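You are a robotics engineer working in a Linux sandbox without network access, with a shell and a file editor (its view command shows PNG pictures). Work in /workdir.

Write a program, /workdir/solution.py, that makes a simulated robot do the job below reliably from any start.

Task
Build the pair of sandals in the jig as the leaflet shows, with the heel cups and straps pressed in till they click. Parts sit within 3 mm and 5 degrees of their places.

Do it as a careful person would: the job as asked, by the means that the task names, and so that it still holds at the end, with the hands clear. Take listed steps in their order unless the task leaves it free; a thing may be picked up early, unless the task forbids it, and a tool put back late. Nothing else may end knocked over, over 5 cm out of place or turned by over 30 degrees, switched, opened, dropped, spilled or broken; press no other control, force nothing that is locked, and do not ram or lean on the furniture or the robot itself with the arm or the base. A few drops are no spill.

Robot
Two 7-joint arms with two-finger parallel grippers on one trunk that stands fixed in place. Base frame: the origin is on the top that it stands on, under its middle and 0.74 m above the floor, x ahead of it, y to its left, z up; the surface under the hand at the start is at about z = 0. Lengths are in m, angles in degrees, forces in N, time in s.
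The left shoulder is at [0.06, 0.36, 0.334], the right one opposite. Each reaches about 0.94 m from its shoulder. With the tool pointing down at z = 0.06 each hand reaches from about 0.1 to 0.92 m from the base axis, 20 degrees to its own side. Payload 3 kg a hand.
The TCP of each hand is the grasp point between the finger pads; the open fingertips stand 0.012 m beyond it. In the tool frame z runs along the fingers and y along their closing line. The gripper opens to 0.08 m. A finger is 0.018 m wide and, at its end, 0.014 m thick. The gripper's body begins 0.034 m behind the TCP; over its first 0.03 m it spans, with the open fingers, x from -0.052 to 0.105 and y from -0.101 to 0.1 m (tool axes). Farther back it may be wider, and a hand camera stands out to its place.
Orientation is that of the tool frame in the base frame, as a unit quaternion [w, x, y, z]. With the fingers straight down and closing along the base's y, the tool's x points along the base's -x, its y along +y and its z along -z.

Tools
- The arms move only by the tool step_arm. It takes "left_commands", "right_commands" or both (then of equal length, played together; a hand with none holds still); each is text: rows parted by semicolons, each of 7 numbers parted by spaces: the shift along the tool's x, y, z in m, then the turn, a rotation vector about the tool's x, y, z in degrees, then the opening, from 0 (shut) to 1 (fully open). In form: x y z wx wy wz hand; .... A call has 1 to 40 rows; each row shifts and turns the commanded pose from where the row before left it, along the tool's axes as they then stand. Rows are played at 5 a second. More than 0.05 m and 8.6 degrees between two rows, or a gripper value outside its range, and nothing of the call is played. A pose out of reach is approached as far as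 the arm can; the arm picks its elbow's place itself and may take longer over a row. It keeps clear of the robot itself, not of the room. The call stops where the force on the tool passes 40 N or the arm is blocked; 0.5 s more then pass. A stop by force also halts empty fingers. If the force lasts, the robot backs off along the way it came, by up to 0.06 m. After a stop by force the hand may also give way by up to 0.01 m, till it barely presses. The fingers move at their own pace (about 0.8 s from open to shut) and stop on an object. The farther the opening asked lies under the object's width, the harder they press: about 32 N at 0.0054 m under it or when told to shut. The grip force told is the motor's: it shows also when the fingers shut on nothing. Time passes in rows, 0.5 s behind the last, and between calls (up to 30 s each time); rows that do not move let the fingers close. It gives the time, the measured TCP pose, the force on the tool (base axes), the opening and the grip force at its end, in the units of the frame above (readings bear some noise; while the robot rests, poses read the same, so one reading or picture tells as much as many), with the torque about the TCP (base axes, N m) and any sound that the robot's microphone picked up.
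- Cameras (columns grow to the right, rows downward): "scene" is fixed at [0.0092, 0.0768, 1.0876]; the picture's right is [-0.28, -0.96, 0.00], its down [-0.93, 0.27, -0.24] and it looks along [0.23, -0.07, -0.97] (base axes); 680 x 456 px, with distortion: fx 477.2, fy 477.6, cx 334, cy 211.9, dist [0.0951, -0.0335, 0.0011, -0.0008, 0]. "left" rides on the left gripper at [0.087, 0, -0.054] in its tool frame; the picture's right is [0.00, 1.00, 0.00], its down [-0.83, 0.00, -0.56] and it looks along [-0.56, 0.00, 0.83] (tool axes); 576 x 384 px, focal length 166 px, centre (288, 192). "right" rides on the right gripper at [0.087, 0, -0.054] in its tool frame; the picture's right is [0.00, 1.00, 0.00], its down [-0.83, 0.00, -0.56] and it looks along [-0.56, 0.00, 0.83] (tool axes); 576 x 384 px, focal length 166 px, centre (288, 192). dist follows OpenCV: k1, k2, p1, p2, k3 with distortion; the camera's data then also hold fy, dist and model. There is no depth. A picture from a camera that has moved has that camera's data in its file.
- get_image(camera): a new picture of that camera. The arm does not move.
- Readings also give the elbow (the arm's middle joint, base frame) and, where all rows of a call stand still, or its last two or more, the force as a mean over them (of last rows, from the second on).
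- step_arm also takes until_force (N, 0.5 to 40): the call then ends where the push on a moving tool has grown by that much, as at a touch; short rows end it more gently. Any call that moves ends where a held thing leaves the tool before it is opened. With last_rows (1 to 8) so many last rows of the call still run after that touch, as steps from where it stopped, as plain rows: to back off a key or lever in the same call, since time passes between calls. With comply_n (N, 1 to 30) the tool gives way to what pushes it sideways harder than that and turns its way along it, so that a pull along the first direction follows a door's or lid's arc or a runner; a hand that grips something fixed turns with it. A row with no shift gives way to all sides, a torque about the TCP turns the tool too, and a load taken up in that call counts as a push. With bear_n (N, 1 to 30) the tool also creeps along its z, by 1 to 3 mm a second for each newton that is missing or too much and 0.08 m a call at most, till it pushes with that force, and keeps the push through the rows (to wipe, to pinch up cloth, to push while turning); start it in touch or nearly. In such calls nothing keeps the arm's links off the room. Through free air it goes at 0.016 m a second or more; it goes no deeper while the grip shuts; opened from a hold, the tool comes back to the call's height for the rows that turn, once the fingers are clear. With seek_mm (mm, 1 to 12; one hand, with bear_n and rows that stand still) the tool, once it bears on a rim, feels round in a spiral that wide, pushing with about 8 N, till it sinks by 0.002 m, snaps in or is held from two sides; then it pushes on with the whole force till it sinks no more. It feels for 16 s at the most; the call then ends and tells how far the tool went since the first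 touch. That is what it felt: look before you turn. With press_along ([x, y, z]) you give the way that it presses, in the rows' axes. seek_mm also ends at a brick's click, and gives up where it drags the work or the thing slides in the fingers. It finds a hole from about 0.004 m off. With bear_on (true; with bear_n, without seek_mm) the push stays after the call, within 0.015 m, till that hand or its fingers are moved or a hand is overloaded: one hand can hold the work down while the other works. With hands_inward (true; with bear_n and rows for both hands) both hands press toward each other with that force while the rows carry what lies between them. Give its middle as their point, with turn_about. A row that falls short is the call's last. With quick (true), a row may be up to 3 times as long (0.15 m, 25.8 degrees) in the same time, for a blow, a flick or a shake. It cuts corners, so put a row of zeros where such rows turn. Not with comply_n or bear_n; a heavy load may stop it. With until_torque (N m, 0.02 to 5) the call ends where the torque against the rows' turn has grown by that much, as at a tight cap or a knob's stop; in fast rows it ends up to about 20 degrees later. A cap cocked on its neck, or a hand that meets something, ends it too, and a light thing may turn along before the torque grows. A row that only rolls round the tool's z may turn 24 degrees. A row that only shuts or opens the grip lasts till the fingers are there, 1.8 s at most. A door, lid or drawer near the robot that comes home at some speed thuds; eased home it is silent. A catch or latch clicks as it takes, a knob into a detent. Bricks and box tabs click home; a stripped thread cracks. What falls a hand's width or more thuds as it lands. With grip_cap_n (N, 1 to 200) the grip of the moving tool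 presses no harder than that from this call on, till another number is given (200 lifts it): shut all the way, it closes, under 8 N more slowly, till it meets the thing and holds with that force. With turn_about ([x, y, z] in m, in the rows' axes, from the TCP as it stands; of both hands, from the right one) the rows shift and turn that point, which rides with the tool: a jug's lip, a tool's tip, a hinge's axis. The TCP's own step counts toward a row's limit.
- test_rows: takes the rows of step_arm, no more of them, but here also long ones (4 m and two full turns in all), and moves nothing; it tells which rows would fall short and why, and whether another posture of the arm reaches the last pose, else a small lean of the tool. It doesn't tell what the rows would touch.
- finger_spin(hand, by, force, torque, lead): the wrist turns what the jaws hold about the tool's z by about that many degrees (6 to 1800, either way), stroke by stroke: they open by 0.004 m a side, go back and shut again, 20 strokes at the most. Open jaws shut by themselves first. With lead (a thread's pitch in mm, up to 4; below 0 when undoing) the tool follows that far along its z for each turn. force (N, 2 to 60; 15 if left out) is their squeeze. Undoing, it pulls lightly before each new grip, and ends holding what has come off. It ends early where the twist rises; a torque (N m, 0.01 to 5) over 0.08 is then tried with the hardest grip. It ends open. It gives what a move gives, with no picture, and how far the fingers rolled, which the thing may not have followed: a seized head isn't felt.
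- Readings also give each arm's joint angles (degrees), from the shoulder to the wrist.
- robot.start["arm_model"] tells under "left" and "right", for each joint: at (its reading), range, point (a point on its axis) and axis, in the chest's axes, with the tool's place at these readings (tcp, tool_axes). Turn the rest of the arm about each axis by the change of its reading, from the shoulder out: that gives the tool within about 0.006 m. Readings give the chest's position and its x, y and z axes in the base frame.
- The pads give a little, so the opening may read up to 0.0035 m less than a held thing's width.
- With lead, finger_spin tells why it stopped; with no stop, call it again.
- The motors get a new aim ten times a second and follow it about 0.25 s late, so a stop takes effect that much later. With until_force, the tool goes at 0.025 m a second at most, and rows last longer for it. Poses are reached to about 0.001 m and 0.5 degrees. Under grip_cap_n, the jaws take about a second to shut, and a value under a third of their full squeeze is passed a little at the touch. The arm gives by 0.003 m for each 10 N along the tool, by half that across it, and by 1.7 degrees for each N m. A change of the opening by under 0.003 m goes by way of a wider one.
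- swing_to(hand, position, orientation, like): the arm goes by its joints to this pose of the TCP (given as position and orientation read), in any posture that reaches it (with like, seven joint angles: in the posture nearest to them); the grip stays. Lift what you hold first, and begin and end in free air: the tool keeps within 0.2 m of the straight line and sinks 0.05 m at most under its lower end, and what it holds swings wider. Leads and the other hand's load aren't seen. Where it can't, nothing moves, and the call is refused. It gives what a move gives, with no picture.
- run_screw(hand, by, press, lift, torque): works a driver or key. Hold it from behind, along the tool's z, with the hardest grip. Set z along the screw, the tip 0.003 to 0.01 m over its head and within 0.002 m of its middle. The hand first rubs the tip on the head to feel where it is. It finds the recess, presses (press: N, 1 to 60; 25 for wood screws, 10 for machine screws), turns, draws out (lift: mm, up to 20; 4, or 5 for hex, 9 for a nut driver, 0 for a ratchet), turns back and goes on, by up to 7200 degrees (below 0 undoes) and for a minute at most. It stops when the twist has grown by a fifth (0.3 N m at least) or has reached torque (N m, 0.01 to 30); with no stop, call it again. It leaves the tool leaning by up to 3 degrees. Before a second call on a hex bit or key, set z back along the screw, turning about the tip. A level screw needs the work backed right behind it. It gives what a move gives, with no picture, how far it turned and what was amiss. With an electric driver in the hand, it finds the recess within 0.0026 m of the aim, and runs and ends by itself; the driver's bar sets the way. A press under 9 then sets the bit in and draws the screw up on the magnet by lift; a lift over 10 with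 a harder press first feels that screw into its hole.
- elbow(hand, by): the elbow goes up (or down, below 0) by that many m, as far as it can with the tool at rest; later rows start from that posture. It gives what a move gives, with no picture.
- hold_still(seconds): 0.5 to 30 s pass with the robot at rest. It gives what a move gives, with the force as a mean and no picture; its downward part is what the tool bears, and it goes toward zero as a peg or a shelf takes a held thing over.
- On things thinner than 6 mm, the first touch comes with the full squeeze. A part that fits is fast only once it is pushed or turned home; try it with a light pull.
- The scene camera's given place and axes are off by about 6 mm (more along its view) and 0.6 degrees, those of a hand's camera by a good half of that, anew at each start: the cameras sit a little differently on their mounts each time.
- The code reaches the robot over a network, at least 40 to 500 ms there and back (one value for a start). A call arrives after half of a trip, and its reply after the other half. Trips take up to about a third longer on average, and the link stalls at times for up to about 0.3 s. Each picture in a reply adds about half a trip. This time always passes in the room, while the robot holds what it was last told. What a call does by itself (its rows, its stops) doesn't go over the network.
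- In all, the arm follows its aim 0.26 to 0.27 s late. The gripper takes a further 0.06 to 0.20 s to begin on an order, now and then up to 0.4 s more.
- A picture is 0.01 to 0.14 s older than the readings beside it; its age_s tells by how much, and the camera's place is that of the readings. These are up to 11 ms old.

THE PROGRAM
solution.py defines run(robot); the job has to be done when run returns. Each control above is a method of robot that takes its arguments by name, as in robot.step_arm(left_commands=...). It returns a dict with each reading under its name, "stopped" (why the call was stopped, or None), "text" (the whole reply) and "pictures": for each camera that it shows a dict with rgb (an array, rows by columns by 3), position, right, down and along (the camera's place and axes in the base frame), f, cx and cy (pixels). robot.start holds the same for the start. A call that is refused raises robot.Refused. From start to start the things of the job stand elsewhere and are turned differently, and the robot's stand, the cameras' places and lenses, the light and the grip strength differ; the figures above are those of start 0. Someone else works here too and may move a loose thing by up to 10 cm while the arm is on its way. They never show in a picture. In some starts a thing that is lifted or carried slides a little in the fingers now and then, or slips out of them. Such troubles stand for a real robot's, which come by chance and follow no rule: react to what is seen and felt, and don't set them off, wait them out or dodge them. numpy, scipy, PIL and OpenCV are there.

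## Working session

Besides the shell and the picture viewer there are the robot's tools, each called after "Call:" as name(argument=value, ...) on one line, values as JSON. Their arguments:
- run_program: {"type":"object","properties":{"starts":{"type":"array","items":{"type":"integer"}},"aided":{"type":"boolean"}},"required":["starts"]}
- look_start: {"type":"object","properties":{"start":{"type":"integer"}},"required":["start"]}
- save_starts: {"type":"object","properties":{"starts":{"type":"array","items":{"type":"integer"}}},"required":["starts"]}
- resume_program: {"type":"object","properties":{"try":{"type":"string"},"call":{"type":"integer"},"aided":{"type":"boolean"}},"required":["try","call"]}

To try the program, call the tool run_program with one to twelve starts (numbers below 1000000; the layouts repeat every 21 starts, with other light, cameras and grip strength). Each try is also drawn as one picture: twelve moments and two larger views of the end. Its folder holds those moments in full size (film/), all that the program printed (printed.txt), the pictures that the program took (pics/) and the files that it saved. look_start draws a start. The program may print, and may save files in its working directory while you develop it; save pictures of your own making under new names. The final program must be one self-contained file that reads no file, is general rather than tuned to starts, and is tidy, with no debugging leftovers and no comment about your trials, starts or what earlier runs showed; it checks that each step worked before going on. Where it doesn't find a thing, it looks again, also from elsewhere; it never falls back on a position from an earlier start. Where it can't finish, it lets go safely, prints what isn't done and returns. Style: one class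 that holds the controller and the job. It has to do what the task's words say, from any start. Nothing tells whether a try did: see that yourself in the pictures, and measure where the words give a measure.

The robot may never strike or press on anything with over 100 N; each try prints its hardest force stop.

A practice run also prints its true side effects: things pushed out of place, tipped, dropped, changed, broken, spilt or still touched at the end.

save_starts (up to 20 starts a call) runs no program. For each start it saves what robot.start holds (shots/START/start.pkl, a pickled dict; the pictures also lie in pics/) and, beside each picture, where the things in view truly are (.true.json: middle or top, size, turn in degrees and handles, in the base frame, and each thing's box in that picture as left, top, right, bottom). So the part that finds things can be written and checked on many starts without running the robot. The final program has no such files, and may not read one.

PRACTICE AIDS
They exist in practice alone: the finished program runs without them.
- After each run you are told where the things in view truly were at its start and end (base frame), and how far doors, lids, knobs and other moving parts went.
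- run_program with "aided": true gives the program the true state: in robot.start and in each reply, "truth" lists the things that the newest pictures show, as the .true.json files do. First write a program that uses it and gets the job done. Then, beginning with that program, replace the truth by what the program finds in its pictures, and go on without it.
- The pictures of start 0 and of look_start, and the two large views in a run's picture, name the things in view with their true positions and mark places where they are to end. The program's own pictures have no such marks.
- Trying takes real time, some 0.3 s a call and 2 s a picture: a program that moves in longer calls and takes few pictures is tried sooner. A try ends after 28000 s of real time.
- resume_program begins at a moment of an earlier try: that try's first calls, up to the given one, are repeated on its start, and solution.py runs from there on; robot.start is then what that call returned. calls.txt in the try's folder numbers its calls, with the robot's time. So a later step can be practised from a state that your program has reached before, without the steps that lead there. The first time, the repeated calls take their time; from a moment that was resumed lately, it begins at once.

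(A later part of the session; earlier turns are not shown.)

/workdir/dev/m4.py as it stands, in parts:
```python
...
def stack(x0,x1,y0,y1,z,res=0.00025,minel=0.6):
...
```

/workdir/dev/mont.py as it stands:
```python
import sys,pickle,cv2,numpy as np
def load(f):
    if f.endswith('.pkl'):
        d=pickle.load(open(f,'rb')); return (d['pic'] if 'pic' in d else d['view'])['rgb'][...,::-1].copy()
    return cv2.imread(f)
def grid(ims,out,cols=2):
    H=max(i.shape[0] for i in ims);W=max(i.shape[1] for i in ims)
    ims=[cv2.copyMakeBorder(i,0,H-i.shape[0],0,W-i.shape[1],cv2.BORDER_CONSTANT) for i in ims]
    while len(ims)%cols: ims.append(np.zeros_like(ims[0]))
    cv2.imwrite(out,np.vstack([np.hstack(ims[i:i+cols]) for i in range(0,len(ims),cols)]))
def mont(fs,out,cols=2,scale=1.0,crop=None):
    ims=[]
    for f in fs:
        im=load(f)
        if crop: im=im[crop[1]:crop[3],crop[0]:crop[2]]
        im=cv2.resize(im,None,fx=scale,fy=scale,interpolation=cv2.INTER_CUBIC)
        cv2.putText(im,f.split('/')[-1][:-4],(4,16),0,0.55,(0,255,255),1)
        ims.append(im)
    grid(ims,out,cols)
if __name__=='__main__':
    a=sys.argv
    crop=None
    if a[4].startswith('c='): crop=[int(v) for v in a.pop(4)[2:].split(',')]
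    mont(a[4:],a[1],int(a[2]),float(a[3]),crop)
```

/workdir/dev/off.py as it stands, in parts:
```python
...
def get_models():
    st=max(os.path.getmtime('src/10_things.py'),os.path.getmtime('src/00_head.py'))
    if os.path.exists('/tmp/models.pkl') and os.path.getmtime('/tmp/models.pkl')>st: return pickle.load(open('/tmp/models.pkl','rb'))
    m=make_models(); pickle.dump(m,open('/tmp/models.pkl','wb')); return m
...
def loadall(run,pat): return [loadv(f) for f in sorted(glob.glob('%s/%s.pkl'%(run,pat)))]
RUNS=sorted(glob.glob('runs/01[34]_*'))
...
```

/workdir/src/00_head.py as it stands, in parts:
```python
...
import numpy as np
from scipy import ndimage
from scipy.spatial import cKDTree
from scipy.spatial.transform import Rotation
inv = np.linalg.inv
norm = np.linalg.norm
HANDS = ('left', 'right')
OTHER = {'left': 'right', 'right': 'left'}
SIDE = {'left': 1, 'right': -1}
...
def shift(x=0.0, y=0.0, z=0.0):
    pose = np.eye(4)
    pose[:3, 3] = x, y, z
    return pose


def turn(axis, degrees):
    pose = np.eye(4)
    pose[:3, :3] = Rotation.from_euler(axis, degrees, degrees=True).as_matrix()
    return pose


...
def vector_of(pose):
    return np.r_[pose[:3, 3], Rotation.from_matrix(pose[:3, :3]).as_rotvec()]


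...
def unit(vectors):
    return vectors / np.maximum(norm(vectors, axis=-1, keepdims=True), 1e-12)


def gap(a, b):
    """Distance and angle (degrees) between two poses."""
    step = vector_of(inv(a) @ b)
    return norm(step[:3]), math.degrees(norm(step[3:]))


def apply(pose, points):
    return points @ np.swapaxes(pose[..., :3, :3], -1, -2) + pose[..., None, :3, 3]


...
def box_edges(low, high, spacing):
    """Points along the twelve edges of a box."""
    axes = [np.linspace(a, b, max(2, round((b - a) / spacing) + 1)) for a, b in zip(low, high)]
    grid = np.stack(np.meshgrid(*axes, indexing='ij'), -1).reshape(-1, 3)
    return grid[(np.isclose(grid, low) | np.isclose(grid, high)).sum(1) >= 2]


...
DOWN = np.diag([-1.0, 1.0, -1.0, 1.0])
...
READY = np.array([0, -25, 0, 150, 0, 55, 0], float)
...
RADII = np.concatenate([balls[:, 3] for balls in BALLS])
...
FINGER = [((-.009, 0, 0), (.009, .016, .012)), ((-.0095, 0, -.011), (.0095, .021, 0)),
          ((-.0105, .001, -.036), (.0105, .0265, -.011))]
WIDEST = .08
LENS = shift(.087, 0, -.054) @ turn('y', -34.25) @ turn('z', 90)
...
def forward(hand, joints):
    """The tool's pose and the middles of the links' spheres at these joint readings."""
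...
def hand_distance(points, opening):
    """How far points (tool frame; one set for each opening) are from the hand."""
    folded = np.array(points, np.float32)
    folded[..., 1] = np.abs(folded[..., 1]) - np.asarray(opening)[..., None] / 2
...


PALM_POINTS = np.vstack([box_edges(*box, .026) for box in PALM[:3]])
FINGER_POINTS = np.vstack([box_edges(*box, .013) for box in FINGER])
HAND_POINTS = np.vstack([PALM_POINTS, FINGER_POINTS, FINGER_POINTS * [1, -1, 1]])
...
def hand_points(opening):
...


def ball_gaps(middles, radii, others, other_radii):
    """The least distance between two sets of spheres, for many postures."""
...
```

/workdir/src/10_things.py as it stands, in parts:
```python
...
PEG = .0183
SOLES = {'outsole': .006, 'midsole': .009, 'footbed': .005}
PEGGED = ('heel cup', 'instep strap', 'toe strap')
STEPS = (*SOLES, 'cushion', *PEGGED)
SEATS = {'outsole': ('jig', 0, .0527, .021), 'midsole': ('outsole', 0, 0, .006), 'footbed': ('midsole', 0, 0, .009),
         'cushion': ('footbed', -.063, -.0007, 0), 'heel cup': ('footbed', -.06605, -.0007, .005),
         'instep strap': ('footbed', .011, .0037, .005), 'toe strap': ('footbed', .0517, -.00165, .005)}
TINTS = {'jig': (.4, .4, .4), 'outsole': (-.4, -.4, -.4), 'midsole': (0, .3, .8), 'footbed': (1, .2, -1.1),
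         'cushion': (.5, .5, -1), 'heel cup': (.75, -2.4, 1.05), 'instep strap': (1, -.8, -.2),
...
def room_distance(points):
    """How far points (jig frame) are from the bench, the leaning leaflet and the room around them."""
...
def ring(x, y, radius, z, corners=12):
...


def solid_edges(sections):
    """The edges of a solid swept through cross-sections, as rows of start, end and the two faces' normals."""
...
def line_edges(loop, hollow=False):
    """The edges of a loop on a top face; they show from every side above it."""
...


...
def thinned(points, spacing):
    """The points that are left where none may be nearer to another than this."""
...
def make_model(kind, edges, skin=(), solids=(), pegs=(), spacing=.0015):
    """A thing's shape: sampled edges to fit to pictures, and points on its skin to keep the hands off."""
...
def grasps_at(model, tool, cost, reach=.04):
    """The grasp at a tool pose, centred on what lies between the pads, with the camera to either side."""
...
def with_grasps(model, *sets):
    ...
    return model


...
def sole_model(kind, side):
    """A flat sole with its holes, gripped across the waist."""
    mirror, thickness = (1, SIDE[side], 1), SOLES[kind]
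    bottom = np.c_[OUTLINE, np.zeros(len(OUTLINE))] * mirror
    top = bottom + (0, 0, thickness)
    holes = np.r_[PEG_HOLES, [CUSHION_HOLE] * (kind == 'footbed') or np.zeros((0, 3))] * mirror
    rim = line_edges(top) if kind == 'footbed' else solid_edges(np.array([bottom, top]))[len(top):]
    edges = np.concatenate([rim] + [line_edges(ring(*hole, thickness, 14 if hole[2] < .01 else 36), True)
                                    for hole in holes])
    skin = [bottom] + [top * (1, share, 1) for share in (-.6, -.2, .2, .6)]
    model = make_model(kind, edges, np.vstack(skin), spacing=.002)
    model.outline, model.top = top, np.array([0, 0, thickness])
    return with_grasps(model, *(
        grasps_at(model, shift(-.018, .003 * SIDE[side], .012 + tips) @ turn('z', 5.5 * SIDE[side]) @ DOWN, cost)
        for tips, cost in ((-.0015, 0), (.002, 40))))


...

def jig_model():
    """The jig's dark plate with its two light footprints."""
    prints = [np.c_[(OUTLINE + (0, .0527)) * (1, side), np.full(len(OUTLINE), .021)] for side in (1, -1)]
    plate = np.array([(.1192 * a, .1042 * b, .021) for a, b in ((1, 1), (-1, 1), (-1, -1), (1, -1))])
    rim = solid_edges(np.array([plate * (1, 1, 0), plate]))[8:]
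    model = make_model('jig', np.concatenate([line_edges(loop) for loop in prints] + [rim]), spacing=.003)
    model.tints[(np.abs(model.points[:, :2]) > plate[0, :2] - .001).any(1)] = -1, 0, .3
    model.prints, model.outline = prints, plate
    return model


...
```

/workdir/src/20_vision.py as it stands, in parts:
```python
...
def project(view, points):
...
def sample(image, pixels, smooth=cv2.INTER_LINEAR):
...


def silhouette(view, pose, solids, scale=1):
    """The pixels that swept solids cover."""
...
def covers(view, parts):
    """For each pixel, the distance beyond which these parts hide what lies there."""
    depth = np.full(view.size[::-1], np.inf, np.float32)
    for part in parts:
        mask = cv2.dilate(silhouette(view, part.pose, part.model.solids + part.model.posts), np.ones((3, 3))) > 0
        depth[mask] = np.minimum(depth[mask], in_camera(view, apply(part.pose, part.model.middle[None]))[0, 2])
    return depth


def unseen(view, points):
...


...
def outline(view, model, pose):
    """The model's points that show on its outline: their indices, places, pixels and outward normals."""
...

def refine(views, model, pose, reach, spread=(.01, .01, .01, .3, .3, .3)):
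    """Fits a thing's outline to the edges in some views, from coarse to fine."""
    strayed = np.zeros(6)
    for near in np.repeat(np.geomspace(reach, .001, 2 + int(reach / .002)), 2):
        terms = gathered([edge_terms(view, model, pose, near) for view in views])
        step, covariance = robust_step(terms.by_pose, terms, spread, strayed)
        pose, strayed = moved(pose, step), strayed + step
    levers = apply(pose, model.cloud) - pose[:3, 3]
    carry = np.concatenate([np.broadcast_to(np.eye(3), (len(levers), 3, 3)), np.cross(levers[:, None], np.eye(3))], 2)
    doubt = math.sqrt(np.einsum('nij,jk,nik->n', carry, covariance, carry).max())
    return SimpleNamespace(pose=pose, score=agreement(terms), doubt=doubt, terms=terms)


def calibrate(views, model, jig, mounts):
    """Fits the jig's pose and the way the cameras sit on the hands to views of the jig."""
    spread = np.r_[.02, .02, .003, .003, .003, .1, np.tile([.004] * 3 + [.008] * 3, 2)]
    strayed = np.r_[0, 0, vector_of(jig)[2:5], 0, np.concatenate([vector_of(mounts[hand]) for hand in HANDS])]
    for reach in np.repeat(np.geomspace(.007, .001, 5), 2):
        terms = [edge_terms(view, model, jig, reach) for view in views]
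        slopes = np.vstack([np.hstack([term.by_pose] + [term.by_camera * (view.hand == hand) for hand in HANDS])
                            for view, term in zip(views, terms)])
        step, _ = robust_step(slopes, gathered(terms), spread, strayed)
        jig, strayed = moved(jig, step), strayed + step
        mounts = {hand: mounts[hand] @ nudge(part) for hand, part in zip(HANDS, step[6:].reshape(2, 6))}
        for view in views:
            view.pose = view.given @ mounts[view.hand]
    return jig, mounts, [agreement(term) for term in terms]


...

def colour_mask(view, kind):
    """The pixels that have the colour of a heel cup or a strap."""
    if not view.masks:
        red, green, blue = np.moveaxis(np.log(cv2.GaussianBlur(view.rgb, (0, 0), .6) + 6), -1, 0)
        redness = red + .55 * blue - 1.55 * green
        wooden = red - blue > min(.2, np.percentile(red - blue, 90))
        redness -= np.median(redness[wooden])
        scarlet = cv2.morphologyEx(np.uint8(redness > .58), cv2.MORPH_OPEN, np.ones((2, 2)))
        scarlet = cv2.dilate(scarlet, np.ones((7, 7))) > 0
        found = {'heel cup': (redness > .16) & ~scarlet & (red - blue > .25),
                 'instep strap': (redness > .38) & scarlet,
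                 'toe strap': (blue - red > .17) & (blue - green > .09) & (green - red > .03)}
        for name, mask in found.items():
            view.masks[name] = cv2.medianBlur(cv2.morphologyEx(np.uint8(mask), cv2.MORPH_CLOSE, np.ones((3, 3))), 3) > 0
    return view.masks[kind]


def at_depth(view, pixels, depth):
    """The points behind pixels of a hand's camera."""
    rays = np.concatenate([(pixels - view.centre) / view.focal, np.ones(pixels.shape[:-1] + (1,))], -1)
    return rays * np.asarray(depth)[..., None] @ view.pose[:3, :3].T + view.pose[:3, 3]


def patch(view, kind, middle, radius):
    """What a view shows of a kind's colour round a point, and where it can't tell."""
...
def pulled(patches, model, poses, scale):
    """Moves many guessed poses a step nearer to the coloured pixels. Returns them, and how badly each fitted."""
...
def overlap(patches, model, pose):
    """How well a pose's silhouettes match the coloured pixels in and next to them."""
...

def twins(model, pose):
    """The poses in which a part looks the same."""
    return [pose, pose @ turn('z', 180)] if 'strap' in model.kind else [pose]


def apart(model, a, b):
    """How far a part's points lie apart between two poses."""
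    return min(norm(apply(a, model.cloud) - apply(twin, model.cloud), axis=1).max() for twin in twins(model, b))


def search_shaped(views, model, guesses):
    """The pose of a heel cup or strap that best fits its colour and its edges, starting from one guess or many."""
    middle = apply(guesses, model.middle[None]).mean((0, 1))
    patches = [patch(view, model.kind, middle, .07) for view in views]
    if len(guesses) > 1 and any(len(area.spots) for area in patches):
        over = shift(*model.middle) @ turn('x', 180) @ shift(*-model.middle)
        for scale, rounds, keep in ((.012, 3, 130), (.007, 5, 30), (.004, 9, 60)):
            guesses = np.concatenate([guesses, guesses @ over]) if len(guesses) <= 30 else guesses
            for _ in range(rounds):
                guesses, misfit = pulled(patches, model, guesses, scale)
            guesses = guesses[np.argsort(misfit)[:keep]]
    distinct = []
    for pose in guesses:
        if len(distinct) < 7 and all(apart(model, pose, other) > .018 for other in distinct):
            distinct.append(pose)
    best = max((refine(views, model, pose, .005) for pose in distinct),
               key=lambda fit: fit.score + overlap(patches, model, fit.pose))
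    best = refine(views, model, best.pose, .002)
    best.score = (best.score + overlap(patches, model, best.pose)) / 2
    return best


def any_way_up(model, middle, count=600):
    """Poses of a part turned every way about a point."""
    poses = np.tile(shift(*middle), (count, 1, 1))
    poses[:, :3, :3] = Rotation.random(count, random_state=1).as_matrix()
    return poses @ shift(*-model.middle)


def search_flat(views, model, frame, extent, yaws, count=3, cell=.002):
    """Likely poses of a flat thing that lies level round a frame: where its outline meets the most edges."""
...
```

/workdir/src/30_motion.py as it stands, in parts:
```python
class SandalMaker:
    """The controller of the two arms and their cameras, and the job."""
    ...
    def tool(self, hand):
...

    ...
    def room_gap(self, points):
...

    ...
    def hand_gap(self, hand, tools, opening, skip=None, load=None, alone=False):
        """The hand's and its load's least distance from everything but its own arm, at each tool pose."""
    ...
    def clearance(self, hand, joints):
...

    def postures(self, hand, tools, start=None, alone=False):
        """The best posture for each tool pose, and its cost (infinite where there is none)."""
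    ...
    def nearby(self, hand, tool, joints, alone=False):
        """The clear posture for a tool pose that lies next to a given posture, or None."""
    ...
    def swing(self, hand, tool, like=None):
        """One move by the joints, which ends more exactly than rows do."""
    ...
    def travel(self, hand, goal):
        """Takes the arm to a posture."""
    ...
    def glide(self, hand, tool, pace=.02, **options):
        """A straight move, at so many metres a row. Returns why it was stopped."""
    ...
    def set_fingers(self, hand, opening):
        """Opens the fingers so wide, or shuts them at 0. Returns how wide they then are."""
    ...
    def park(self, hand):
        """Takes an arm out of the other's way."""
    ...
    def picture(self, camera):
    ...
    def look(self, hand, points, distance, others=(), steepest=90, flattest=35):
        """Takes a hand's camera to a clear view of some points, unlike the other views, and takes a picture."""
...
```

```bash
cd /workdir; python3 - <<'E'
p='src/20_vision.py'; s=open(p).read()
old=s[s.index("def colour_mask("):s.index("def at_depth(")]
s=s.replace(old,'''def colour_mask(view, kind):
    """The pixels that have a kind's colour, as against the wood in the same picture."""
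    if not view.masks:
        red, green, blue = np.moveaxis(np.log(cv2.GaussianBlur(view.rgb, (0, 0), .6) + 6), -1, 0)
        wooden = red - blue >= min(.2, np.percentile(red - blue, 90))
        redness, warmth, yellowness, light = (shade - np.median(shade[wooden]) for shade in (
            red + .55 * blue - 1.55 * green, red - blue, green - blue, green))
        scarlet = cv2.morphologyEx(np.uint8(redness > .58), cv2.MORPH_OPEN, np.ones((2, 2)))
        scarlet = cv2.dilate(scarlet, np.ones((7, 7))) > 0
        found = {'outsole': (light < -.7) & (red - blue < .25),
                 'midsole': (light > -.2) & (red - blue < .25) & (red - green > -.07),
                 'footbed': (light > -.7) & (red - blue > .4) & (yellowness < .6),
                 'cushion': (yellowness > .6) & (light > -1.2) & (redness < 0),
                 'heel cup': (redness > .16) & ~scarlet & (red - blue > .25),
                 'instep strap': (redness > .38) & scarlet,
                 'toe strap': (blue - red > .17) & (blue - green > .09) & (green - red > .03)}
        for name, mask in found.items():
            view.masks[name] = cv2.medianBlur(cv2.morphologyEx(np.uint8(mask), cv2.MORPH_CLOSE, np.ones((3, 3))), 3) > 0
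    return view.masks[kind]


''')
s=s.replace("redness, warmth, yellowness, light = (shade - np.median(shade[wooden]) for shade in (\n            red + .55 * blue - 1.55 * green, red - blue, green - blue, green))","redness, yellowness, light = (shade - np.median(shade[wooden])\n                                      for shade in (red + .55 * blue - 1.55 * green, green - blue, green))")
old=s[s.index("def twins("):]
s=s.replace(old,'''def twins(model, pose):
    """The poses in which a part looks the same."""
    return np.array([pose @ turn('z', yaw) for yaw in range(0, 360, SYMMETRY.get(model.kind, 360))])


def apart(model, a, b):
    """How far a part's points lie apart between two poses."""
    points = np.array([(0, 0, -.008), (0, 0, .016)]) if model.kind == 'cushion' else model.cloud
    return norm(apply(twins(model, b), points) - apply(a, points), axis=-1).max(1).min()


def seeing(views, point):
    """The views that have a point within their frame."""
    return [view for view in views if (np.abs(project(view, point) - view.centre) < view.centre - 8).all()]


def fit_sole(views, model, guesses, spread):
    """The pose of a sole that best fits its edges and its colour."""
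    fits = [refine(views, model, pose, .007, spread) for pose in guesses]
    for fit in fits:
        points = apply(fit.pose, model.inside)
        coloured = np.concatenate([sample(np.uint8(colour_mask(view, model.kind)), project(view, points),
                                          cv2.INTER_NEAREST)[~unseen(view, points)] for view in views])
        fit.score *= min(1, .3 + coloured.sum() / (len(coloured) + 1))
    return max(fits, key=lambda fit: fit.score)


def fit_shaped(views, model, guesses, spread):
    """The pose of a small part that best fits its colour and its edges, starting from one guess or from many."""
    patches = [patch(view, model.kind, apply(guesses, model.middle[None]).mean((0, 1)), .07) for view in views]
    over = shift(*model.middle) @ turn('x', 180) @ shift(*-model.middle)
    if len(guesses) > 1:
        for scale, rounds, keep in ((.012, 3, 130), (.007, 5, 30), (.004, 9, 60)):
            guesses = np.concatenate([guesses, guesses @ over]) if len(guesses) <= 30 else guesses
            for _ in range(rounds):
                guesses, misfit = pulled(patches, model, guesses, scale)
            guesses = guesses[np.argsort(misfit)[:keep]]
    distinct = []
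    for pose in guesses:
        pose = pose @ over if model.kind == 'cushion' and pose[2, 2] < 0 else pose
        if len(distinct) < 7 and all(apart(model, pose, other) > .018 for other in distinct):
            distinct.append(pose)
    fits = [refine(views, model, pose, .005, spread) for pose in distinct]
    for fit in fits:
        fit.score = (fit.score + overlap(patches, model, fit.pose)) / 2
    best = max(fits, key=lambda fit: fit.score)
    return fit_shaped(views, model, best.pose[None], spread) if len(guesses) > 1 else best


def any_way_up(model, middle):
    """Poses of a part turned every way about a point."""
    poses = np.tile(shift(*middle), (60 if model.kind == 'cushion' else 600, 1, 1))
    poses[:, :3, :3] = Rotation.random(len(poses), random_state=1).as_matrix()
    return poses @ shift(*-model.middle)


def coloured_spots(views, kind, jig):
    """Places on the bench where the views show a patch of a kind's colour, the surest first."""
    spots = []
    for view in views:
        mask = colour_mask(view, kind) & np.isinf(view.covers)
        _, _, stats, middles = cv2.connectedComponentsWithStats(np.uint8(mask))
        rays = at_depth(view, middles[1:], 1) - view.pose[:3, 3]
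        depths = (view.pose[2, 3] - .024) / np.maximum(-rays[:, 2], 1e-3)
        areas = stats[1:, cv2.CC_STAT_AREA] * (depths / view.focal) ** 2
        points = view.pose[:3, 3] + rays * depths[:, None]
        spots += list(points[(areas > 1e-4) & (areas < 6e-3) & (stats[1:, cv2.CC_STAT_AREA] > 15) & (points[:, 0] > 0)
                             & (room_distance(apply(inv(jig), points)) > -.01)])
    spots = np.reshape(spots, (-1, 3))
    alike = norm(spots[:, None] - spots, axis=-1) < .03
    looks = sum(~unseen(view, spots) for view in views)
    order = np.argsort(-np.minimum(alike.sum(1), looks + 1) / (looks + 1.5))
    return thinned((alike @ spots / alike.sum(1, keepdims=True))[order], .025)


def search_flat(views, model, frame, extent, yaws):
    """Likely poses of a flat thing that lies level round a frame: where its outline meets the most edges."""
    cell, height = .003, model.outline[0, 2]
    rim = int(norm(model.outline[:, :2], axis=1).max() / cell) + 2
    plane = np.stack(np.meshgrid(*(np.arange(-n - rim * cell, n + rim * cell, cell) for n in extent), height), -1)[:, :, 0]
    points, scores = apply(frame, plane), 0
    on_top = model.points[:, 2] > height - 1e-4
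    shades = [cv2.GaussianBlur(np.log(sample(view.rgb, project(view, points)) + 10), (0, 0), .8) for view in views]
    shown = np.array([cv2.erode(np.uint8(~unseen(view, points)), np.ones((3, 3))) for view in views])
    for tint in np.unique(model.tints, axis=0):
        down, right = np.gradient(np.array(shades) @ tint, axis=(1, 2))
        slopes = shown * (right + 1j * down) / (np.hypot(right, down) + .025)
        edges = np.complex64(slopes.sum(0) / np.maximum(shown.sum(0), 1))
        chosen = on_top & (model.tints == tint).all(1)
        stencils = np.zeros((len(yaws), 2 * rim + 1, 2 * rim + 1), np.complex64)
        for stencil, spin in zip(stencils, np.exp(1j * np.radians(yaws))):
            places = np.round(spin * (model.points[chosen] @ (1, 1j, 0)) / cell) + rim * (1 + 1j)
            inward = -spin * (unit(model.faces[chosen].sum(1)[:, :2]) @ (1, 1j))
            np.add.at(stencil, (places.imag.astype(int), places.real.astype(int)), inward)
        scores = scores + np.array([signal.correlate(edges, stencil, 'valid', 'fft').real for stencil in stencils])
    best, guesses = scores.max(0), []
    for _ in range(4):
        row, column = np.unravel_index(best.argmax(), best.shape)
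        guesses.append(frame @ shift(*plane[row + rim, column + rim, :2]) @ turn('z', yaws[scores[:, row, column].argmax()]))
        best[max(row - 8, 0):row + 9, max(column - 8, 0):column + 9] = -np.inf
    return np.array(guesses)
''')
s=s.replace("def refine(views, model, pose, reach, spread=(.01, .01, .01, .3, .3, .3)):","def refine(views, model, pose, reach, spread):")
s=s.replace("np.tile([.004] * 3 + [.008] * 3, 2)","np.tile([.003, .003, .005] + [.006] * 3, 2)").replace("np.geomspace(.007, .001, 5)","np.geomspace(.009, .001, 6)")
s=s.replace("spread = np.r_[.02, .02, .003, .003, .003, .1,","spread = np.r_[.02, .02, .002, .001, .001, .1,")
s=s.replace('''    for part in parts:
        mask = cv2.dilate(silhouette(view, part.pose, part.model.solids + part.model.posts), np.ones((3, 3))) > 0''','''    for part in parts:
        mask = cv2.dilate(silhouette(view, part.pose, part.model.solids + part.model.posts), np.ones((4, 4))) > 0''').replace("np.ones((4, 4))","np.ones((5, 5))")
open(p,'w').write(s)

p='src/00_head.py'; s=open(p).read()
s=s.replace("from scipy import ndimage\n","from scipy import ndimage, signal\n")
s=s.replace("FINGER_POINTS = np.vstack([box_edges(*box, .013) for box in FINGER])","FINGER_POINTS = np.vstack([box_edges(*box, .007 + .003 * i) for i, box in enumerate(FINGER)])")
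open(p,'w').write(s)

p='src/10_things.py'; s=open(p).read()
s=s.replace("TINTS = {","SYMMETRY = {'cushion': 20, 'instep strap': 180, 'toe strap': 180}\nTINTS = {")
s=s.replace("rim = line_edges(top) if kind == 'footbed' else solid_edges(np.array([bottom, top]))[len(top):]","rim = solid_edges(np.array([bottom, top]))[len(top):] if kind == 'outsole' else line_edges(top)")
old=s[s.index("    model.outline, model.top = top, np.array([0, 0, thickness])"):s.index("def jig_model")]
s=s.replace(old,'''    model.outline, model.inside = top, top * (.45, .5, 1)
    return with_grasps(model, *(
        grasps_at(model, shift(x, 0, .012 + tips) @ turn('z', yaw * SIDE[side]) @ DOWN, cost + 12000 * (tips + .0015))
        for x, yaw, cost in ((-.018, 5.5, 0), (-.058, 0, 60)) for tips in (-.0015, .002)))


def cushion_model():
    disc = np.array([ring(0, 0, .013, z, 36) for z in (0, .008)])
    model = make_model('cushion', solid_edges(disc), disc[1] * (.4, .4, 1), [disc])
    return with_grasps(model, *(grasps_at(model, shift(z=.0145) @ turn('z', yaw) @ DOWN, 0)
                                for yaw in range(0, 180, 20)))


''')
s=s.replace("    model.prints, model.outline = prints, plate\n","    model.outline = plate\n")
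open(p,'w').write(s)
E
cat > /tmp/t8.py <<'E'
exec(open('dev/off.py').read())
cal=pickle.load(open('/tmp/cal.pkl','rb')); M=get_models()
print({k:(len(m.grasps.tools),len(m.body),len(m.cloud),len(m.points)) for k,m in M.items() if k[1]=='left'},len(HAND_POINTS))
FREE=(.01,.01,.01,.3,.3,.3)
ims=[]
for run in RUNS:
    vs=loadall(run,'far_*')+loadall(run,'cal_*0'); jig,mo=cal[run]
    for v in vs: v.pose=v.given@mo[v.hand]
    print(run); parts=[]
    for kind in SOLES:
      for side in HANDS:
        m=M[kind,side]; t=time.time()
        gs=search_flat(vs,m,jig@shift(z=.017),(.2,.55),np.arange(0,360,6)); t1=time.time()-t
        f=fit_sole(vs,m,gs,(.01,.01,.005,.03,.03,.3))
        print('  %-8s %-5s %.1fs %.1fs %.2f'%(kind,side,t1,time.time()-t,f.score),vector_of(inv(jig)@f.pose)*[1e3,1e3,1e3,57.3,57.3,57.3],'%.1f'%(f.doubt*1e3))
    for kind in ('instep strap','toe strap','cushion','heel cup'):
      for k in range(2):
        m=M[kind,'left']; t=time.time()
        for v in vs: v.covers=covers(v,parts)
        sp=coloured_spots(vs,kind,jig)
        fs=[]
        for p in sp[:3]:
            sub=sorted(seeing(vs,p),key=lambda v:norm(v.pose[:3,3]-p))[:3]
            fs.append(fit_shaped(sub,m,any_way_up(m,p),FREE))
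            if fs[-1].score>.55: break
        if not fs: print('  ',kind,'NONE'); continue
        f=max(fs,key=lambda f:f.score); c=apply(f.pose,m.middle[None])[0]
        d=min(norm(np.array(t_['centre'][:2])-c[:2]) for t_ in vs[0].d['truth'] if kind in t_['name'])
        print('  %-12s spots %d %.1fs'%(kind,len(sp),time.time()-t),np.array([f.score for f in fs]),c*1e3,'err %.0f'%(d*1e3),'doubt %.1f low %.1f'%(f.doubt*1e3,1e3*room_distance(apply(inv(jig)@f.pose,m.fine)).min()))
        parts.append(SimpleNamespace(model=m,pose=f.pose))
E
python3 /tmp/t8.py
```

```text
Still running in the background as job /tmp/bash_jobs.1000/8d008a5d359e (pid 2871).
```

```bash
cat /tmp/bash_jobs.1000/8d008a5d359e/stdout | head -120; cat /tmp/bash_jobs.1000/8d008a5d359e/stderr; top -bn1 | head -12
```

```text
top - 02:01:51 up  9:37,  0 users,  load average: 1.00, 0.95, 0.81
Tasks: 76 total, 2 running, 74 sleep, 0 d-sleep, 0 stopped, 0 zombie
%Cpu(s): 51.2 us,  2.3 sy,  0.0 ni, 46.5 id,  0.0 wa,  0.0 hi,  0.0 si,  0.0 st 
MiB Mem :   3987.3 total,   3383.7 free,    479.1 used,    343.1 buff/cache     
MiB Swap:      0.0 total,      0.0 free,      0.0 used.   3508.1 avail Mem 

  PID USER      PR  NI    VIRT    RES    SHR S  %CPU  %MEM     TIME+ COMMAND
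 2875 agent     20   0  689848 218280  62248 R 102.7   5.3  10:13.01 python3.13
    1 root      10 -10   67196  12972   9936 S   0.0   0.3   1:55.54 process_a+
    2 root      20   0       0      0      0 S   0.0   0.0   0:00.00 kthreadd
    3 root      20   0       0      0      0 S   0.0   0.0   0:00.00 pool_work+
    4 root       0 -20       0      0      0 I   0.0   0.0   0:00.00 kworker/R+
```

```bash
cd /workdir; cat > src/40_job.py <<'E'

    # ------------------------------------------------------------ finding things

    def find_jig(self):
        """Finds the jig roughly from above, drawing the hands up and aside where they hide it."""
        for _ in range(3):
            for hand in HANDS:
                self.glide(hand, shift(-.05, .03 * SIDE[hand], .05) @ self.aim[hand], .04, until_force=15)
            if self.spot_jig([self.picture('scene')], shift(.4), (.3, .4)):
                return
        raise RuntimeError('the jig is not to be seen')

    def spot_jig(self, views, around, extent):
        guesses = search_flat(views, self.jig_model, around, extent, np.arange(-30, 31, 3))
        fit = max((refine(views, self.jig_model, pose, .007, LEVEL) for pose in guesses), key=lambda fit: fit.score)
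        self.note('jig', fit.score, vector_of(fit.pose))
        if fit.score > .5:
            self.jig = fit.pose
        return fit.score > .5

    def calibrate(self):
        """Looks at the jig from all round with each hand, to learn its place and how the cameras sit."""
        for _ in range(3):
            views = []
            for hand in HANDS:
                for turn_taken in range(6):
                    own = [view for view in views if view.hand == hand]
                    views.append(self.look(hand, apply(self.jig, self.jig_model.cloud[::8] * (.8, .8, 1)), .2, own[-3:],
                                           flattest=50 if turn_taken else 70))
                    if len(views) == 1:
                        self.spot_jig(views, self.jig, (.05, .05))
                self.park(hand)
            jig, mounts, scores = calibrate(views, self.jig_model, self.jig, self.mount)
            self.note('calibrated', np.array(scores), vector_of(jig), *(vector_of(mounts[hand]) for hand in HANDS))
            if min(np.median(np.reshape(scores, (2, -1)), 1)) > .6:
                self.jig, self.mount = jig, mounts
                return views
        raise RuntimeError('the jig could not be measured')

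    def survey(self, wanted):
        """Looks over the bench until the wanted parts are found."""
        for _ in range(3):
            views = []
            for hand in HANDS:
                self.park(OTHER[hand])
                for x, y in ((-.19, .08), (-.16, .33), (-.12, .5), (.05, .45), (.04, .22)):
                    area = np.array([(x + a, y * SIDE[hand] + b, .03) for a in (-.05, .05) for b in (-.07, .07)])
                    views.append(self.look(hand, apply(self.jig, area), .24, flattest=62))
            for part in sorted(wanted, key=lambda part: part.kind == 'heel cup'):
                if not part.known:
                    self.search(part, views)
            if all(part.known for part in wanted):
                return

    def uncover(self, part, views):
        """Notes in the views where other parts hide this one."""
        for view in views:
            view.covers = covers(view, [other for other in self.parts if other.known and other is not part])

    def accept(self, part, fit, least):
        """Takes a fit for a part's pose, if it is good enough."""
        self.note('fit', part.side, part.kind, fit.score, 'doubt', fit.doubt * 1e3, 'moved',
                  apart(part.model, fit.pose, part.pose) * 1e3, part=part, fit=fit)
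        taken = any(other.known and other is not part and other.kind == part.kind
                    and norm(other.pose[:3, 3] - fit.pose[:3, 3]) < .012 + .03 * (part.kind in SOLES)
                    for other in self.parts)
        if fit.score < least or taken:
            return False
        part.pose, part.known = fit.pose, True
        if self.holder(part):
            part.in_hand = inv(self.tool(self.holder(part))) @ part.pose
        return True

    def follow(self, part, views, spread=FREE, least=.6):
        """Fits a part to views, starting where it is thought to be. Returns whether it is there."""
        self.uncover(part, views)
        self.views = views
        if part.kind in SOLES:
            return self.accept(part, fit_sole(views, part.model, [part.pose], np.minimum(spread, FLAT)), least - .05)
        spread = np.minimum(spread, (1, 1, 1, 1, 1, .01 if part.kind == 'cushion' else 1))
        return self.accept(part, fit_shaped(views, part.model, part.pose[None], spread), least)

    def search(self, part, views):
        """Searches views for a part, wherever it lies on the bench. Returns whether it was found."""
        self.uncover(part, views)
        self.views = views
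        if part.kind in SOLES:
            for height, yaws in ((.017, np.arange(-12, 13, 4)), (.017, np.arange(0, 360, 6)),
                                 (.003, np.arange(0, 360, 6)), (.035, np.arange(0, 360, 6))):
                guesses = search_flat(views, part.model, self.jig @ shift(z=height), (.25, .56), yaws)
                fits = [fit_sole(nearest(views, pose[:3, 3]), part.model, [pose], FLAT)
                        for pose in guesses if nearest(views, pose[:3, 3])]
                if any(self.accept(part, fit, .55) for fit in sorted(fits, key=lambda fit: -fit.score)[:2]):
                    return True
            return False
        for spot in coloured_spots(views, part.kind, self.jig)[:4]:
            if nearest(views, spot) and self.accept(
                    part, fit_shaped(nearest(views, spot), part.model, any_way_up(part.model, spot), FREE), .45):
                return True
        return False

    def locate(self, part):
        """Measures a part from near by, and looks for it farther off where it has gone."""
        holder = self.holder(part)
        for _ in range(2):
            if not part.known:
                self.survey([part])
            if not part.known:
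                break
            hand = OTHER[holder] if holder else HANDS[int(part.pose[1, 3] < 0)]
            views = [self.picture(holder)] if holder else []
            if not holder:
                self.park(OTHER[hand])
            for _ in range(4):
                views = views[-2:] + [self.look(hand, apply(part.pose, part.model.cloud[::6]), .155, views, flattest=20 if holder else 40)]
                if len(views) > 1:
                    if self.follow(part, views) or self.refit(part, views):
                        return
                    if not holder and self.search(part, views[-2:]):
                        views = views[-1:]
            part.known, holder = False, self.lose(part)
        raise RuntimeError('a %s is not to be found' % part.kind)

    def refit(self, part, views):
        """Fits a small part that may have turned any way where it is."""
        middle = apply(part.pose, part.model.middle[None])[0]
        return part.kind not in SOLES and self.accept(
            part, fit_shaped(views, part.model, any_way_up(part.model, middle), FREE), .6)

    def holder(self, part):
        return next((hand for hand in HANDS if self.held[hand] is part), None)

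    def lose(self, part):
        if self.holder(part):
            self.held[self.holder(part)] = None

    # ------------------------------------------------------------ choosing grips

    def seat(self, part):
        """Where a part belongs: soles between the jig's pins, the rest on their footbed."""
        x, y, z = SEATS[part.kind]
        base = self.jig if part.kind in SOLES else self.part('footbed', part.side).pose
        return base @ shift(x, y * SIDE[part.side], z)

    def part(self, kind, side):
        return next(part for part in self.parts if (part.kind, part.side) == (kind, side))

    def way_gap(self, hand, tools, openings, part, alone):
        """The open hand's least clearance on its way in to each tool pose, or out of it."""
        gaps = np.where(tools[:, 2, 2] < .5, np.inf, -1)
        for back in (0, .012, BACK):
            left = gaps > 0
            if left.any():
                gaps[left] = np.minimum(gaps[left], self.hand_gap(
                    hand, tools[left] @ shift(z=-back), openings[left], part, alone=alone))
        return gaps

    def placings(self, hand, part, grips, widths):
        """For each grip (tool pose in the part's frame), the best way to bring the part home with it."""
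        best = SimpleNamespace(costs=np.full(len(grips), np.inf), twins=np.zeros((len(grips), 4, 4)),
                               early=np.zeros(len(grips)), joints=np.zeros((len(grips), 7)))
        for twin in twins(part.model, np.eye(4)):
            tools, untried = self.seat(part) @ twin @ grips, np.arange(len(grips))
            for early in (0, .006, .011) if part.kind in PEGGED else (0,):
                gaps = self.way_gap(hand, shift(z=early) @ tools[untried], widths[untried] + LOOSE, part, True)
                clear, gaps, untried = untried[gaps > .001], gaps[gaps > .001], untried[gaps <= .001]
                joints, costs = self.postures(hand, shift(z=ENTRY[part.kind] + HOVER) @ tools[clear], READY, True)
                costs += 4000 * early + 6000 * np.maximum(.004 - gaps, 0) + 40 * (1 + tools[clear, 2, 2])
                better = costs < best.costs[clear]
                for values, new in zip(vars(best).values(), (costs[better], twin, early, joints[better])):
                    values[clear[better]] = new
        return best

    def next_grips(self, part, grip, opening, costs):
        """The other hand's grips that keep clear of a grip and its way out, the cheapest first."""
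        grasps, order = part.model.grasps, np.argsort(costs)[:30]
        order = order[np.isfinite(costs[order])]
        between, gaps = inv(grip) @ grasps.tools[order], np.inf
        for first, second in ((0, 0), (0, .015), (0, BACK), (.015, 0), (BACK, 0)):
            poses = shift(z=first) @ between @ shift(z=-second)
            gaps = np.minimum(gaps, np.minimum(
                hand_distance(apply(poses, hand_points(grasps.openings[order])), opening).min(1),
                hand_distance(apply(inv(poses), hand_points(opening)), grasps.openings[order]).min(1)))
        return order[gaps > .003]

    def plan_pick(self, part):
        """The hand, grasp and posture from which a part best gets home, by way of the other hand if need be."""
        grasps, giver = part.model.grasps, self.holder(part)
        tools = part.pose @ grasps.tools
        onward = {hand: self.placings(hand, part, grasps.tools, grasps.widths).costs for hand in HANDS}
        plans = []
        for hand in [OTHER[giver]] if giver else HANDS:
            gaps = self.way_gap(hand, tools, grasps.openings, part, not giver)
            clear = np.flatnonzero(gaps > .001)
            joints, costs = self.postures(hand, tools[clear], self.joints(hand), not giver)
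            costs += grasps.costs[clear] + 8000 * np.maximum(.005 - gaps[clear], 0) + part.failures[clear]
            plans += [(cost + min(onward[hand][i], 900), hand, i, posture) for cost, i, posture in zip(costs, clear, joints)]
            passed = onward[OTHER[hand]] + grasps.costs
            for k in np.argsort(costs)[:25]:
                if costs[k] + HANDOVER + passed.min() < min(plan[0] for plan in plans):
                    following = self.next_grips(part, grasps.tools[clear[k]], grasps.openings[clear[k]], passed)
                    plans += [(costs[k] + HANDOVER + passed[j], hand, clear[k], joints[k]) for j in following[:1]]
        for cost, hand, index, posture in sorted(plans, key=lambda plan: plan[0])[:12]:
            before = self.nearby(hand, tools[index] @ shift(z=-BACK), posture, not giver) if cost < np.inf else None
            if before is not None:
                self.note('pick plan', hand, index, cost, 'onward', onward[hand][index], 'width', grasps.widths[index], 'tool z', tools[index, :3, 2])
                return hand, index, before
        raise RuntimeError('there is no room to grip a %s' % part.kind)

    # ------------------------------------------------------------ handling

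    def pick(self, part):
        """Takes a part from the bench or from the other hand."""
        giver, grasps = self.holder(part), part.model.grasps
        hand, index, before = self.plan_pick(part)
        part.failures[index] += 30
        if not giver:
            self.park(OTHER[hand])
        self.travel(hand, before)
        self.set_fingers(hand, grasps.openings[index])
        if not self.follow(part, [self.picture(camera) for camera in (hand, giver) if camera], STEADY, .5):
            part.sure = False
            raise RuntimeError('the %s is not where it was' % part.kind)
        part.sure, tool = False, part.pose @ grasps.tools[index]
        self.align(hand, tool @ shift(z=-.022))
        self.glide(hand, tool, .003, until_force=4)
        if gap(self.tool(hand), tool)[0] > .004:
            raise RuntimeError('the fingers met something on their way to the %s' % part.kind)
        width = self.set_fingers(hand, 0)
        self.note('gripped', hand, width, grasps.widths[index], vector_of(inv(tool) @ self.tool(hand)), self.state[hand + '_force'])
        if not -.006 < width - grasps.widths[index] < .004:
            raise RuntimeError('the fingers did not shut on the %s as they should' % part.kind)
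        part.width, part.in_hand = width, inv(self.tool(hand)) @ part.pose
        if giver:
            self.release(giver)
        self.held[hand] = part
        if not giver:
            in_rack = (self.room_gap(apply(part.pose, part.model.tips)) < -.004).any()
            way = part.pose[:3, 2] if in_rack else np.array([0, 0, 1])
            if self.glide(hand, shift(*way * .024) @ self.aim[hand], .004, until_force=15):
                self.release(hand)
                raise RuntimeError('the %s is caught on something' % part.kind)
            self.glide(hand, shift(z=.04) @ self.aim[hand], .01, until_force=15)
        if not self.follow(part, [self.picture(hand)], HELD, .5):
            self.locate(part)

    def release(self, hand):
        """Opens the fingers a little and draws them back."""
        self.held[hand] = None
        self.set_fingers(hand, self.width(hand) + LOOSE + .002)
        self.glide(hand, self.aim[hand] @ shift(z=-BACK), .005, until_force=10)

    def align(self, hand, tool):
        """Brings the tool to a pose near by, as exactly as the arm can."""
        wish = tool
        for _ in range(3):
            if not self.swing(hand, wish):
                self.glide(hand, wish, .002, until_force=5)
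            miss = tool[:3, 3] - self.tool(hand)[:3, 3]
            self.note('align', miss * 1e3, gap(tool, self.tool(hand))[1])
            if norm(miss) < .0005:
                return
            wish = shift(*miss * .7) @ wish

    def offer(self, giver, part):
        """Holds a part out so that the other hand can take it with a grip that gets it home."""
        taker, grasps, grip = OTHER[giver], part.model.grasps, inv(part.in_hand)
        costs = grasps.costs + part.failures + self.placings(taker, part, grasps.tools, grasps.widths).costs
        offers, count = [], 1500
        for index in self.next_grips(part, grip, part.width + LOOSE + .002, costs)[:5]:
            poses = np.tile(np.eye(4), (count, 1, 1))
            poses[:, :3, :3] = Rotation.random(count, random_state=self.rng).as_matrix()
            poses[:, :3, 3] = self.rng.uniform((.2, -.1, .11), (.38, .1, .24), (count, 3))
            tools = {giver: poses @ grip, taker: poses @ grasps.tools[index]}
            lean = sum(np.maximum(tools[hand][:, :3, 2] @ unit(np.array([0, SIDE[hand], .7])), -.8) for hand in HANDS)
            keep = np.argsort(lean)[:150]
            for hand in HANDS:
                keep = keep[self.hand_gap(hand, tools[hand][keep], WIDEST, part, alone=True) > .035][:70]
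            (giving, first), (taking, second) = (self.postures(hand, tools[hand][keep], READY, True) for hand in tools)
            between = ball_gaps(forward(giver, giving)[1], RADII, forward(taker, taking)[1], RADII)
            total = (costs[index] + first + second + 200 * poses[keep, 2, 3] + 3000 * np.maximum(.04 - between, 0)
                     + np.where(between < .015, np.inf, 0))
            offers += [offer for offer in zip(total, giving) if offer[0] < np.inf]
        self.note('offers', len(offers), min([offer[0] for offer in offers], default=None))
        if not offers:
            self.set_down(giver)
            raise RuntimeError('the %s could not be handed over' % part.kind)
        self.park(taker)
        self.travel(giver, min(offers, key=lambda offer: offer[0])[1])
        part.sure = False

    def set_down(self, hand):
        """Puts what a hand holds on a free spot of the table."""
        part, count = self.held[hand], 300
        tools = np.array([turn('z', yaw) @ self.tool(hand) for yaw in self.rng.uniform(0, 360, count)])
        tools[:, :2, 3] = self.rng.uniform((.14, -.5), (.3, .5), (count, 2))
        own = np.vstack([self.load(hand), hand_points(self.width(hand))])
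        tools[:, 2, 3] += .04 - apply(tools, own)[..., 2].min(1)
        tools = tools[np.argsort(-self.hand_gap(hand, shift(z=-.015) @ tools, self.width(hand), load=self.load(hand)))[:40]]
        joints, costs = self.postures(hand, tools)
        if costs.min() == np.inf:
            raise RuntimeError('there is no room to put the %s down' % part.kind)
        self.travel(hand, joints[costs.argmin()])
        self.glide(hand, shift(z=-.043) @ self.aim[hand], .003, until_force=3)
        self.release(hand)
        part.sure = False

    # ------------------------------------------------------------ building

    def measure(self, hand, part):
        """Measures a held part and what it is to go on in the same two pictures."""
        views = [self.picture(camera) for camera in HANDS]
        if not (self.follow(part, views, HELD) or self.refit(part, views)):
            self.locate(part)
            raise RuntimeError('the %s has moved in the fingers' % part.kind)
        if part.kind not in SOLES:
            footbed = self.part('footbed', part.side)
            if not self.follow(footbed, views, SEATED, .5):
                raise RuntimeError('the %s footbed is not where it was' % part.side)

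    def height(self, part):
        return (inv(self.seat(part)) @ part.pose)[2, 3]

    def place(self, hand, part, plan):
        """Lines a held part up over its seat, with the other hand watching, and lowers it in."""
        watcher, entry, twin, early = OTHER[hand], ENTRY[part.kind], plan.twins[0], plan.early[0]

        def tool_at(height):
            return self.seat(part) @ shift(z=height) @ twin @ inv(part.in_hand)

        self.park(watcher)
        self.travel(hand, plan.joints[0])
        seen = [SimpleNamespace(pose=self.tool(hand) @ LENS)]
        watched = np.vstack([apply(self.seat(part) @ shift(z=up), part.model.cloud[::4]) for up in (.02, entry + HOVER)])
        for attempt in range(3):
            seen.append(self.look(watcher, watched, .16, seen, 55, 20, .035))
            for _ in range(3):
                self.measure(hand, part)
                if self.way_gap(hand, tool_at(early)[None], np.array([part.width + LOOSE]), part, True)[0] < -.001:
                    raise RuntimeError('the %s has turned in the fingers' % part.kind)
                if apart(part.model, part.pose, self.seat(part) @ shift(z=entry + .003)) < .0009:
                    break
                self.align(hand, tool_at(entry + .003))
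            for force in (4, 8 if part.kind in SOLES else 12, 12):
                stopped = self.glide(hand, shift(z=early - self.height(part) - .0003) @ self.aim[hand], .002, until_force=force)
                self.note('lowered', stopped, self.height(part) * 1e3, self.state[hand + '_force'], self.heard)
                if not stopped or self.height(part) > entry - .0045 or self.height(part) < early + .002:
                    break
            if self.height(part) < early + .0035 + .002 * (part.kind in SOLES):
                break
            self.glide(hand, shift(z=entry + .01 - self.height(part)) @ self.aim[hand], .004, until_force=20)
        else:
            self.set_down(hand)
            raise RuntimeError('the %s does not go in' % part.kind)
        if part.kind in PEGGED and not early:
            self.push(hand, part, self.height(part) + .004)
        self.release(hand)
        part.pose = self.seat(part) @ shift(z=max(self.height(part), 0) / 2) @ twin
        part.sure = self.follow(part, [self.picture(camera) for camera in HANDS])

    def push(self, hand, part, depth):
        """Pushes a part down and listens for its click."""
        stopped = self.glide(hand, shift(z=-depth) @ self.aim[hand], .001, until_force=15)
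        part.clicked = part.clicked or self.clicks() > part.clicks_before
        self.note('pushed', stopped, self.height(part) * 1e3, self.state[hand + '_force'], self.heard)

    def clicks(self):
        return self.heard.count('snap') + self.heard.count('click')

    def press(self, part):
        """Presses a part whose pegs stand in their holes, with shut fingers."""
        tools = np.array([self.seat(part) @ shift(*part.model.top) @ turn('z', yaw) @ DOWN @ shift(z=-.012)
                          for yaw in range(0, 360, 30)])
        tools = tools[self.way_gap(HANDS[0], tools, np.zeros(len(tools)), part, True) > .003]
        above = shift(z=self.height(part) + .015) @ tools
        options = [(cost, hand, joints) for hand in HANDS
                   for joints, cost in zip(*self.postures(hand, above, self.joints(hand), True)) if cost < np.inf]
        if not options:
            raise RuntimeError('there is no room to press the %s' % part.kind)
        _, hand, joints = min(options, key=lambda option: option[0])
        self.park(OTHER[hand])
        self.set_fingers(hand, 0)
        self.travel(hand, joints)
        part.sure = False
        self.push(hand, part, self.height(part) + .02)
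        self.glide(hand, shift(z=.04) @ self.aim[hand], .01)

    def is_home(self, part):
        return (part.sure and not self.holder(part) and apart(part.model, part.pose, self.seat(part)) < .003
                and (part.clicked or part.kind not in PEGGED))

    def is_started(self, part):
        """Whether all of a part's pegs stand in their holes."""
        if part.kind not in PEGGED:
            return False
        tips = apply(inv(twins(part.model, self.seat(part))) @ part.pose, part.model.tips) - part.model.tips
        return ((norm(tips[..., :2], axis=-1) < .003) & (tips[..., 2] < PEG - .003)).all(1).any()

    def complete(self, part):
        """Does whatever a part needs next until it is seen to be home."""
        part.clicks_before = self.clicks()
        for _ in range(30):
            try:
                holder = self.holder(part)
                plan = holder and self.placings(holder, part, inv(part.in_hand)[None], np.array([part.width]))
                if holder and plan.costs[0] < np.inf:
                    self.place(holder, part, plan)
                elif holder:
                    self.offer(holder, part)
                    self.locate(part)
                    self.pick(part)
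                elif not part.sure or not part.known:
                    self.locate(part)
                    part.sure = True
                elif self.is_home(part):
                    return
                elif self.is_started(part):
                    self.press(part)
                else:
                    self.pick(part)
            except (RuntimeError, self.robot.Refused) as trouble:
                print('Trying again: %s.' % trouble)
                self.back_off()
        raise RuntimeError('the %s %s would not go home' % (part.side, part.kind))

    def back_off(self):
        """Draws the hands out of tight places."""
        for hand in sorted(HANDS, key=lambda hand: self.held[hand] is not None):
            if self.clearance(hand, self.joints(hand)[None])[0] < .01:
                self.aim[hand] = self.tool(hand)
                if self.held[hand]:
                    self.glide(hand, shift(z=.03) @ self.aim[hand], .005, until_force=15)
                else:
                    self.release(hand)

    def build(self):
        self.find_jig()
        for hand in HANDS:
            self.park(hand)
        self.calibrate()
        self.survey(self.parts)
        for kind in STEPS:
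            pair = [self.part(kind, side) for side in HANDS]
            if kind not in SOLES and all(part.known for part in pair) and pair[0].pose[1, 3] < pair[1].pose[1, 3]:
                pair[0].side, pair[1].side = HANDS[::-1]
            for part in pair:
                part.sure = part.known and kind not in PEGGED
                self.complete(part)
                print('The %s %s is in place.' % (part.side, kind))

    def run(self):
        try:
            self.build()
        except (RuntimeError, self.robot.Refused) as trouble:
            print('Stopped: %s.' % trouble)
            print('Not done: %s.' % ', '.join('%s %s' % (part.side, part.kind) for part in self.parts
                                               if self.jig is None or not self.is_home(part)))
        for hand in HANDS if self.jig is not None else ():
            try:
                if self.held[hand]:
                    self.set_down(hand)
                self.park(hand)
            except (RuntimeError, self.robot.Refused) as trouble:
                print('The %s hand is not clear: %s.' % (hand, trouble))


def run(robot):
    SandalMaker(robot).run()
E
cat /tmp/bash_jobs.1000/8d008a5d359e/stdout | head -120
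```

```text
(no output)
```

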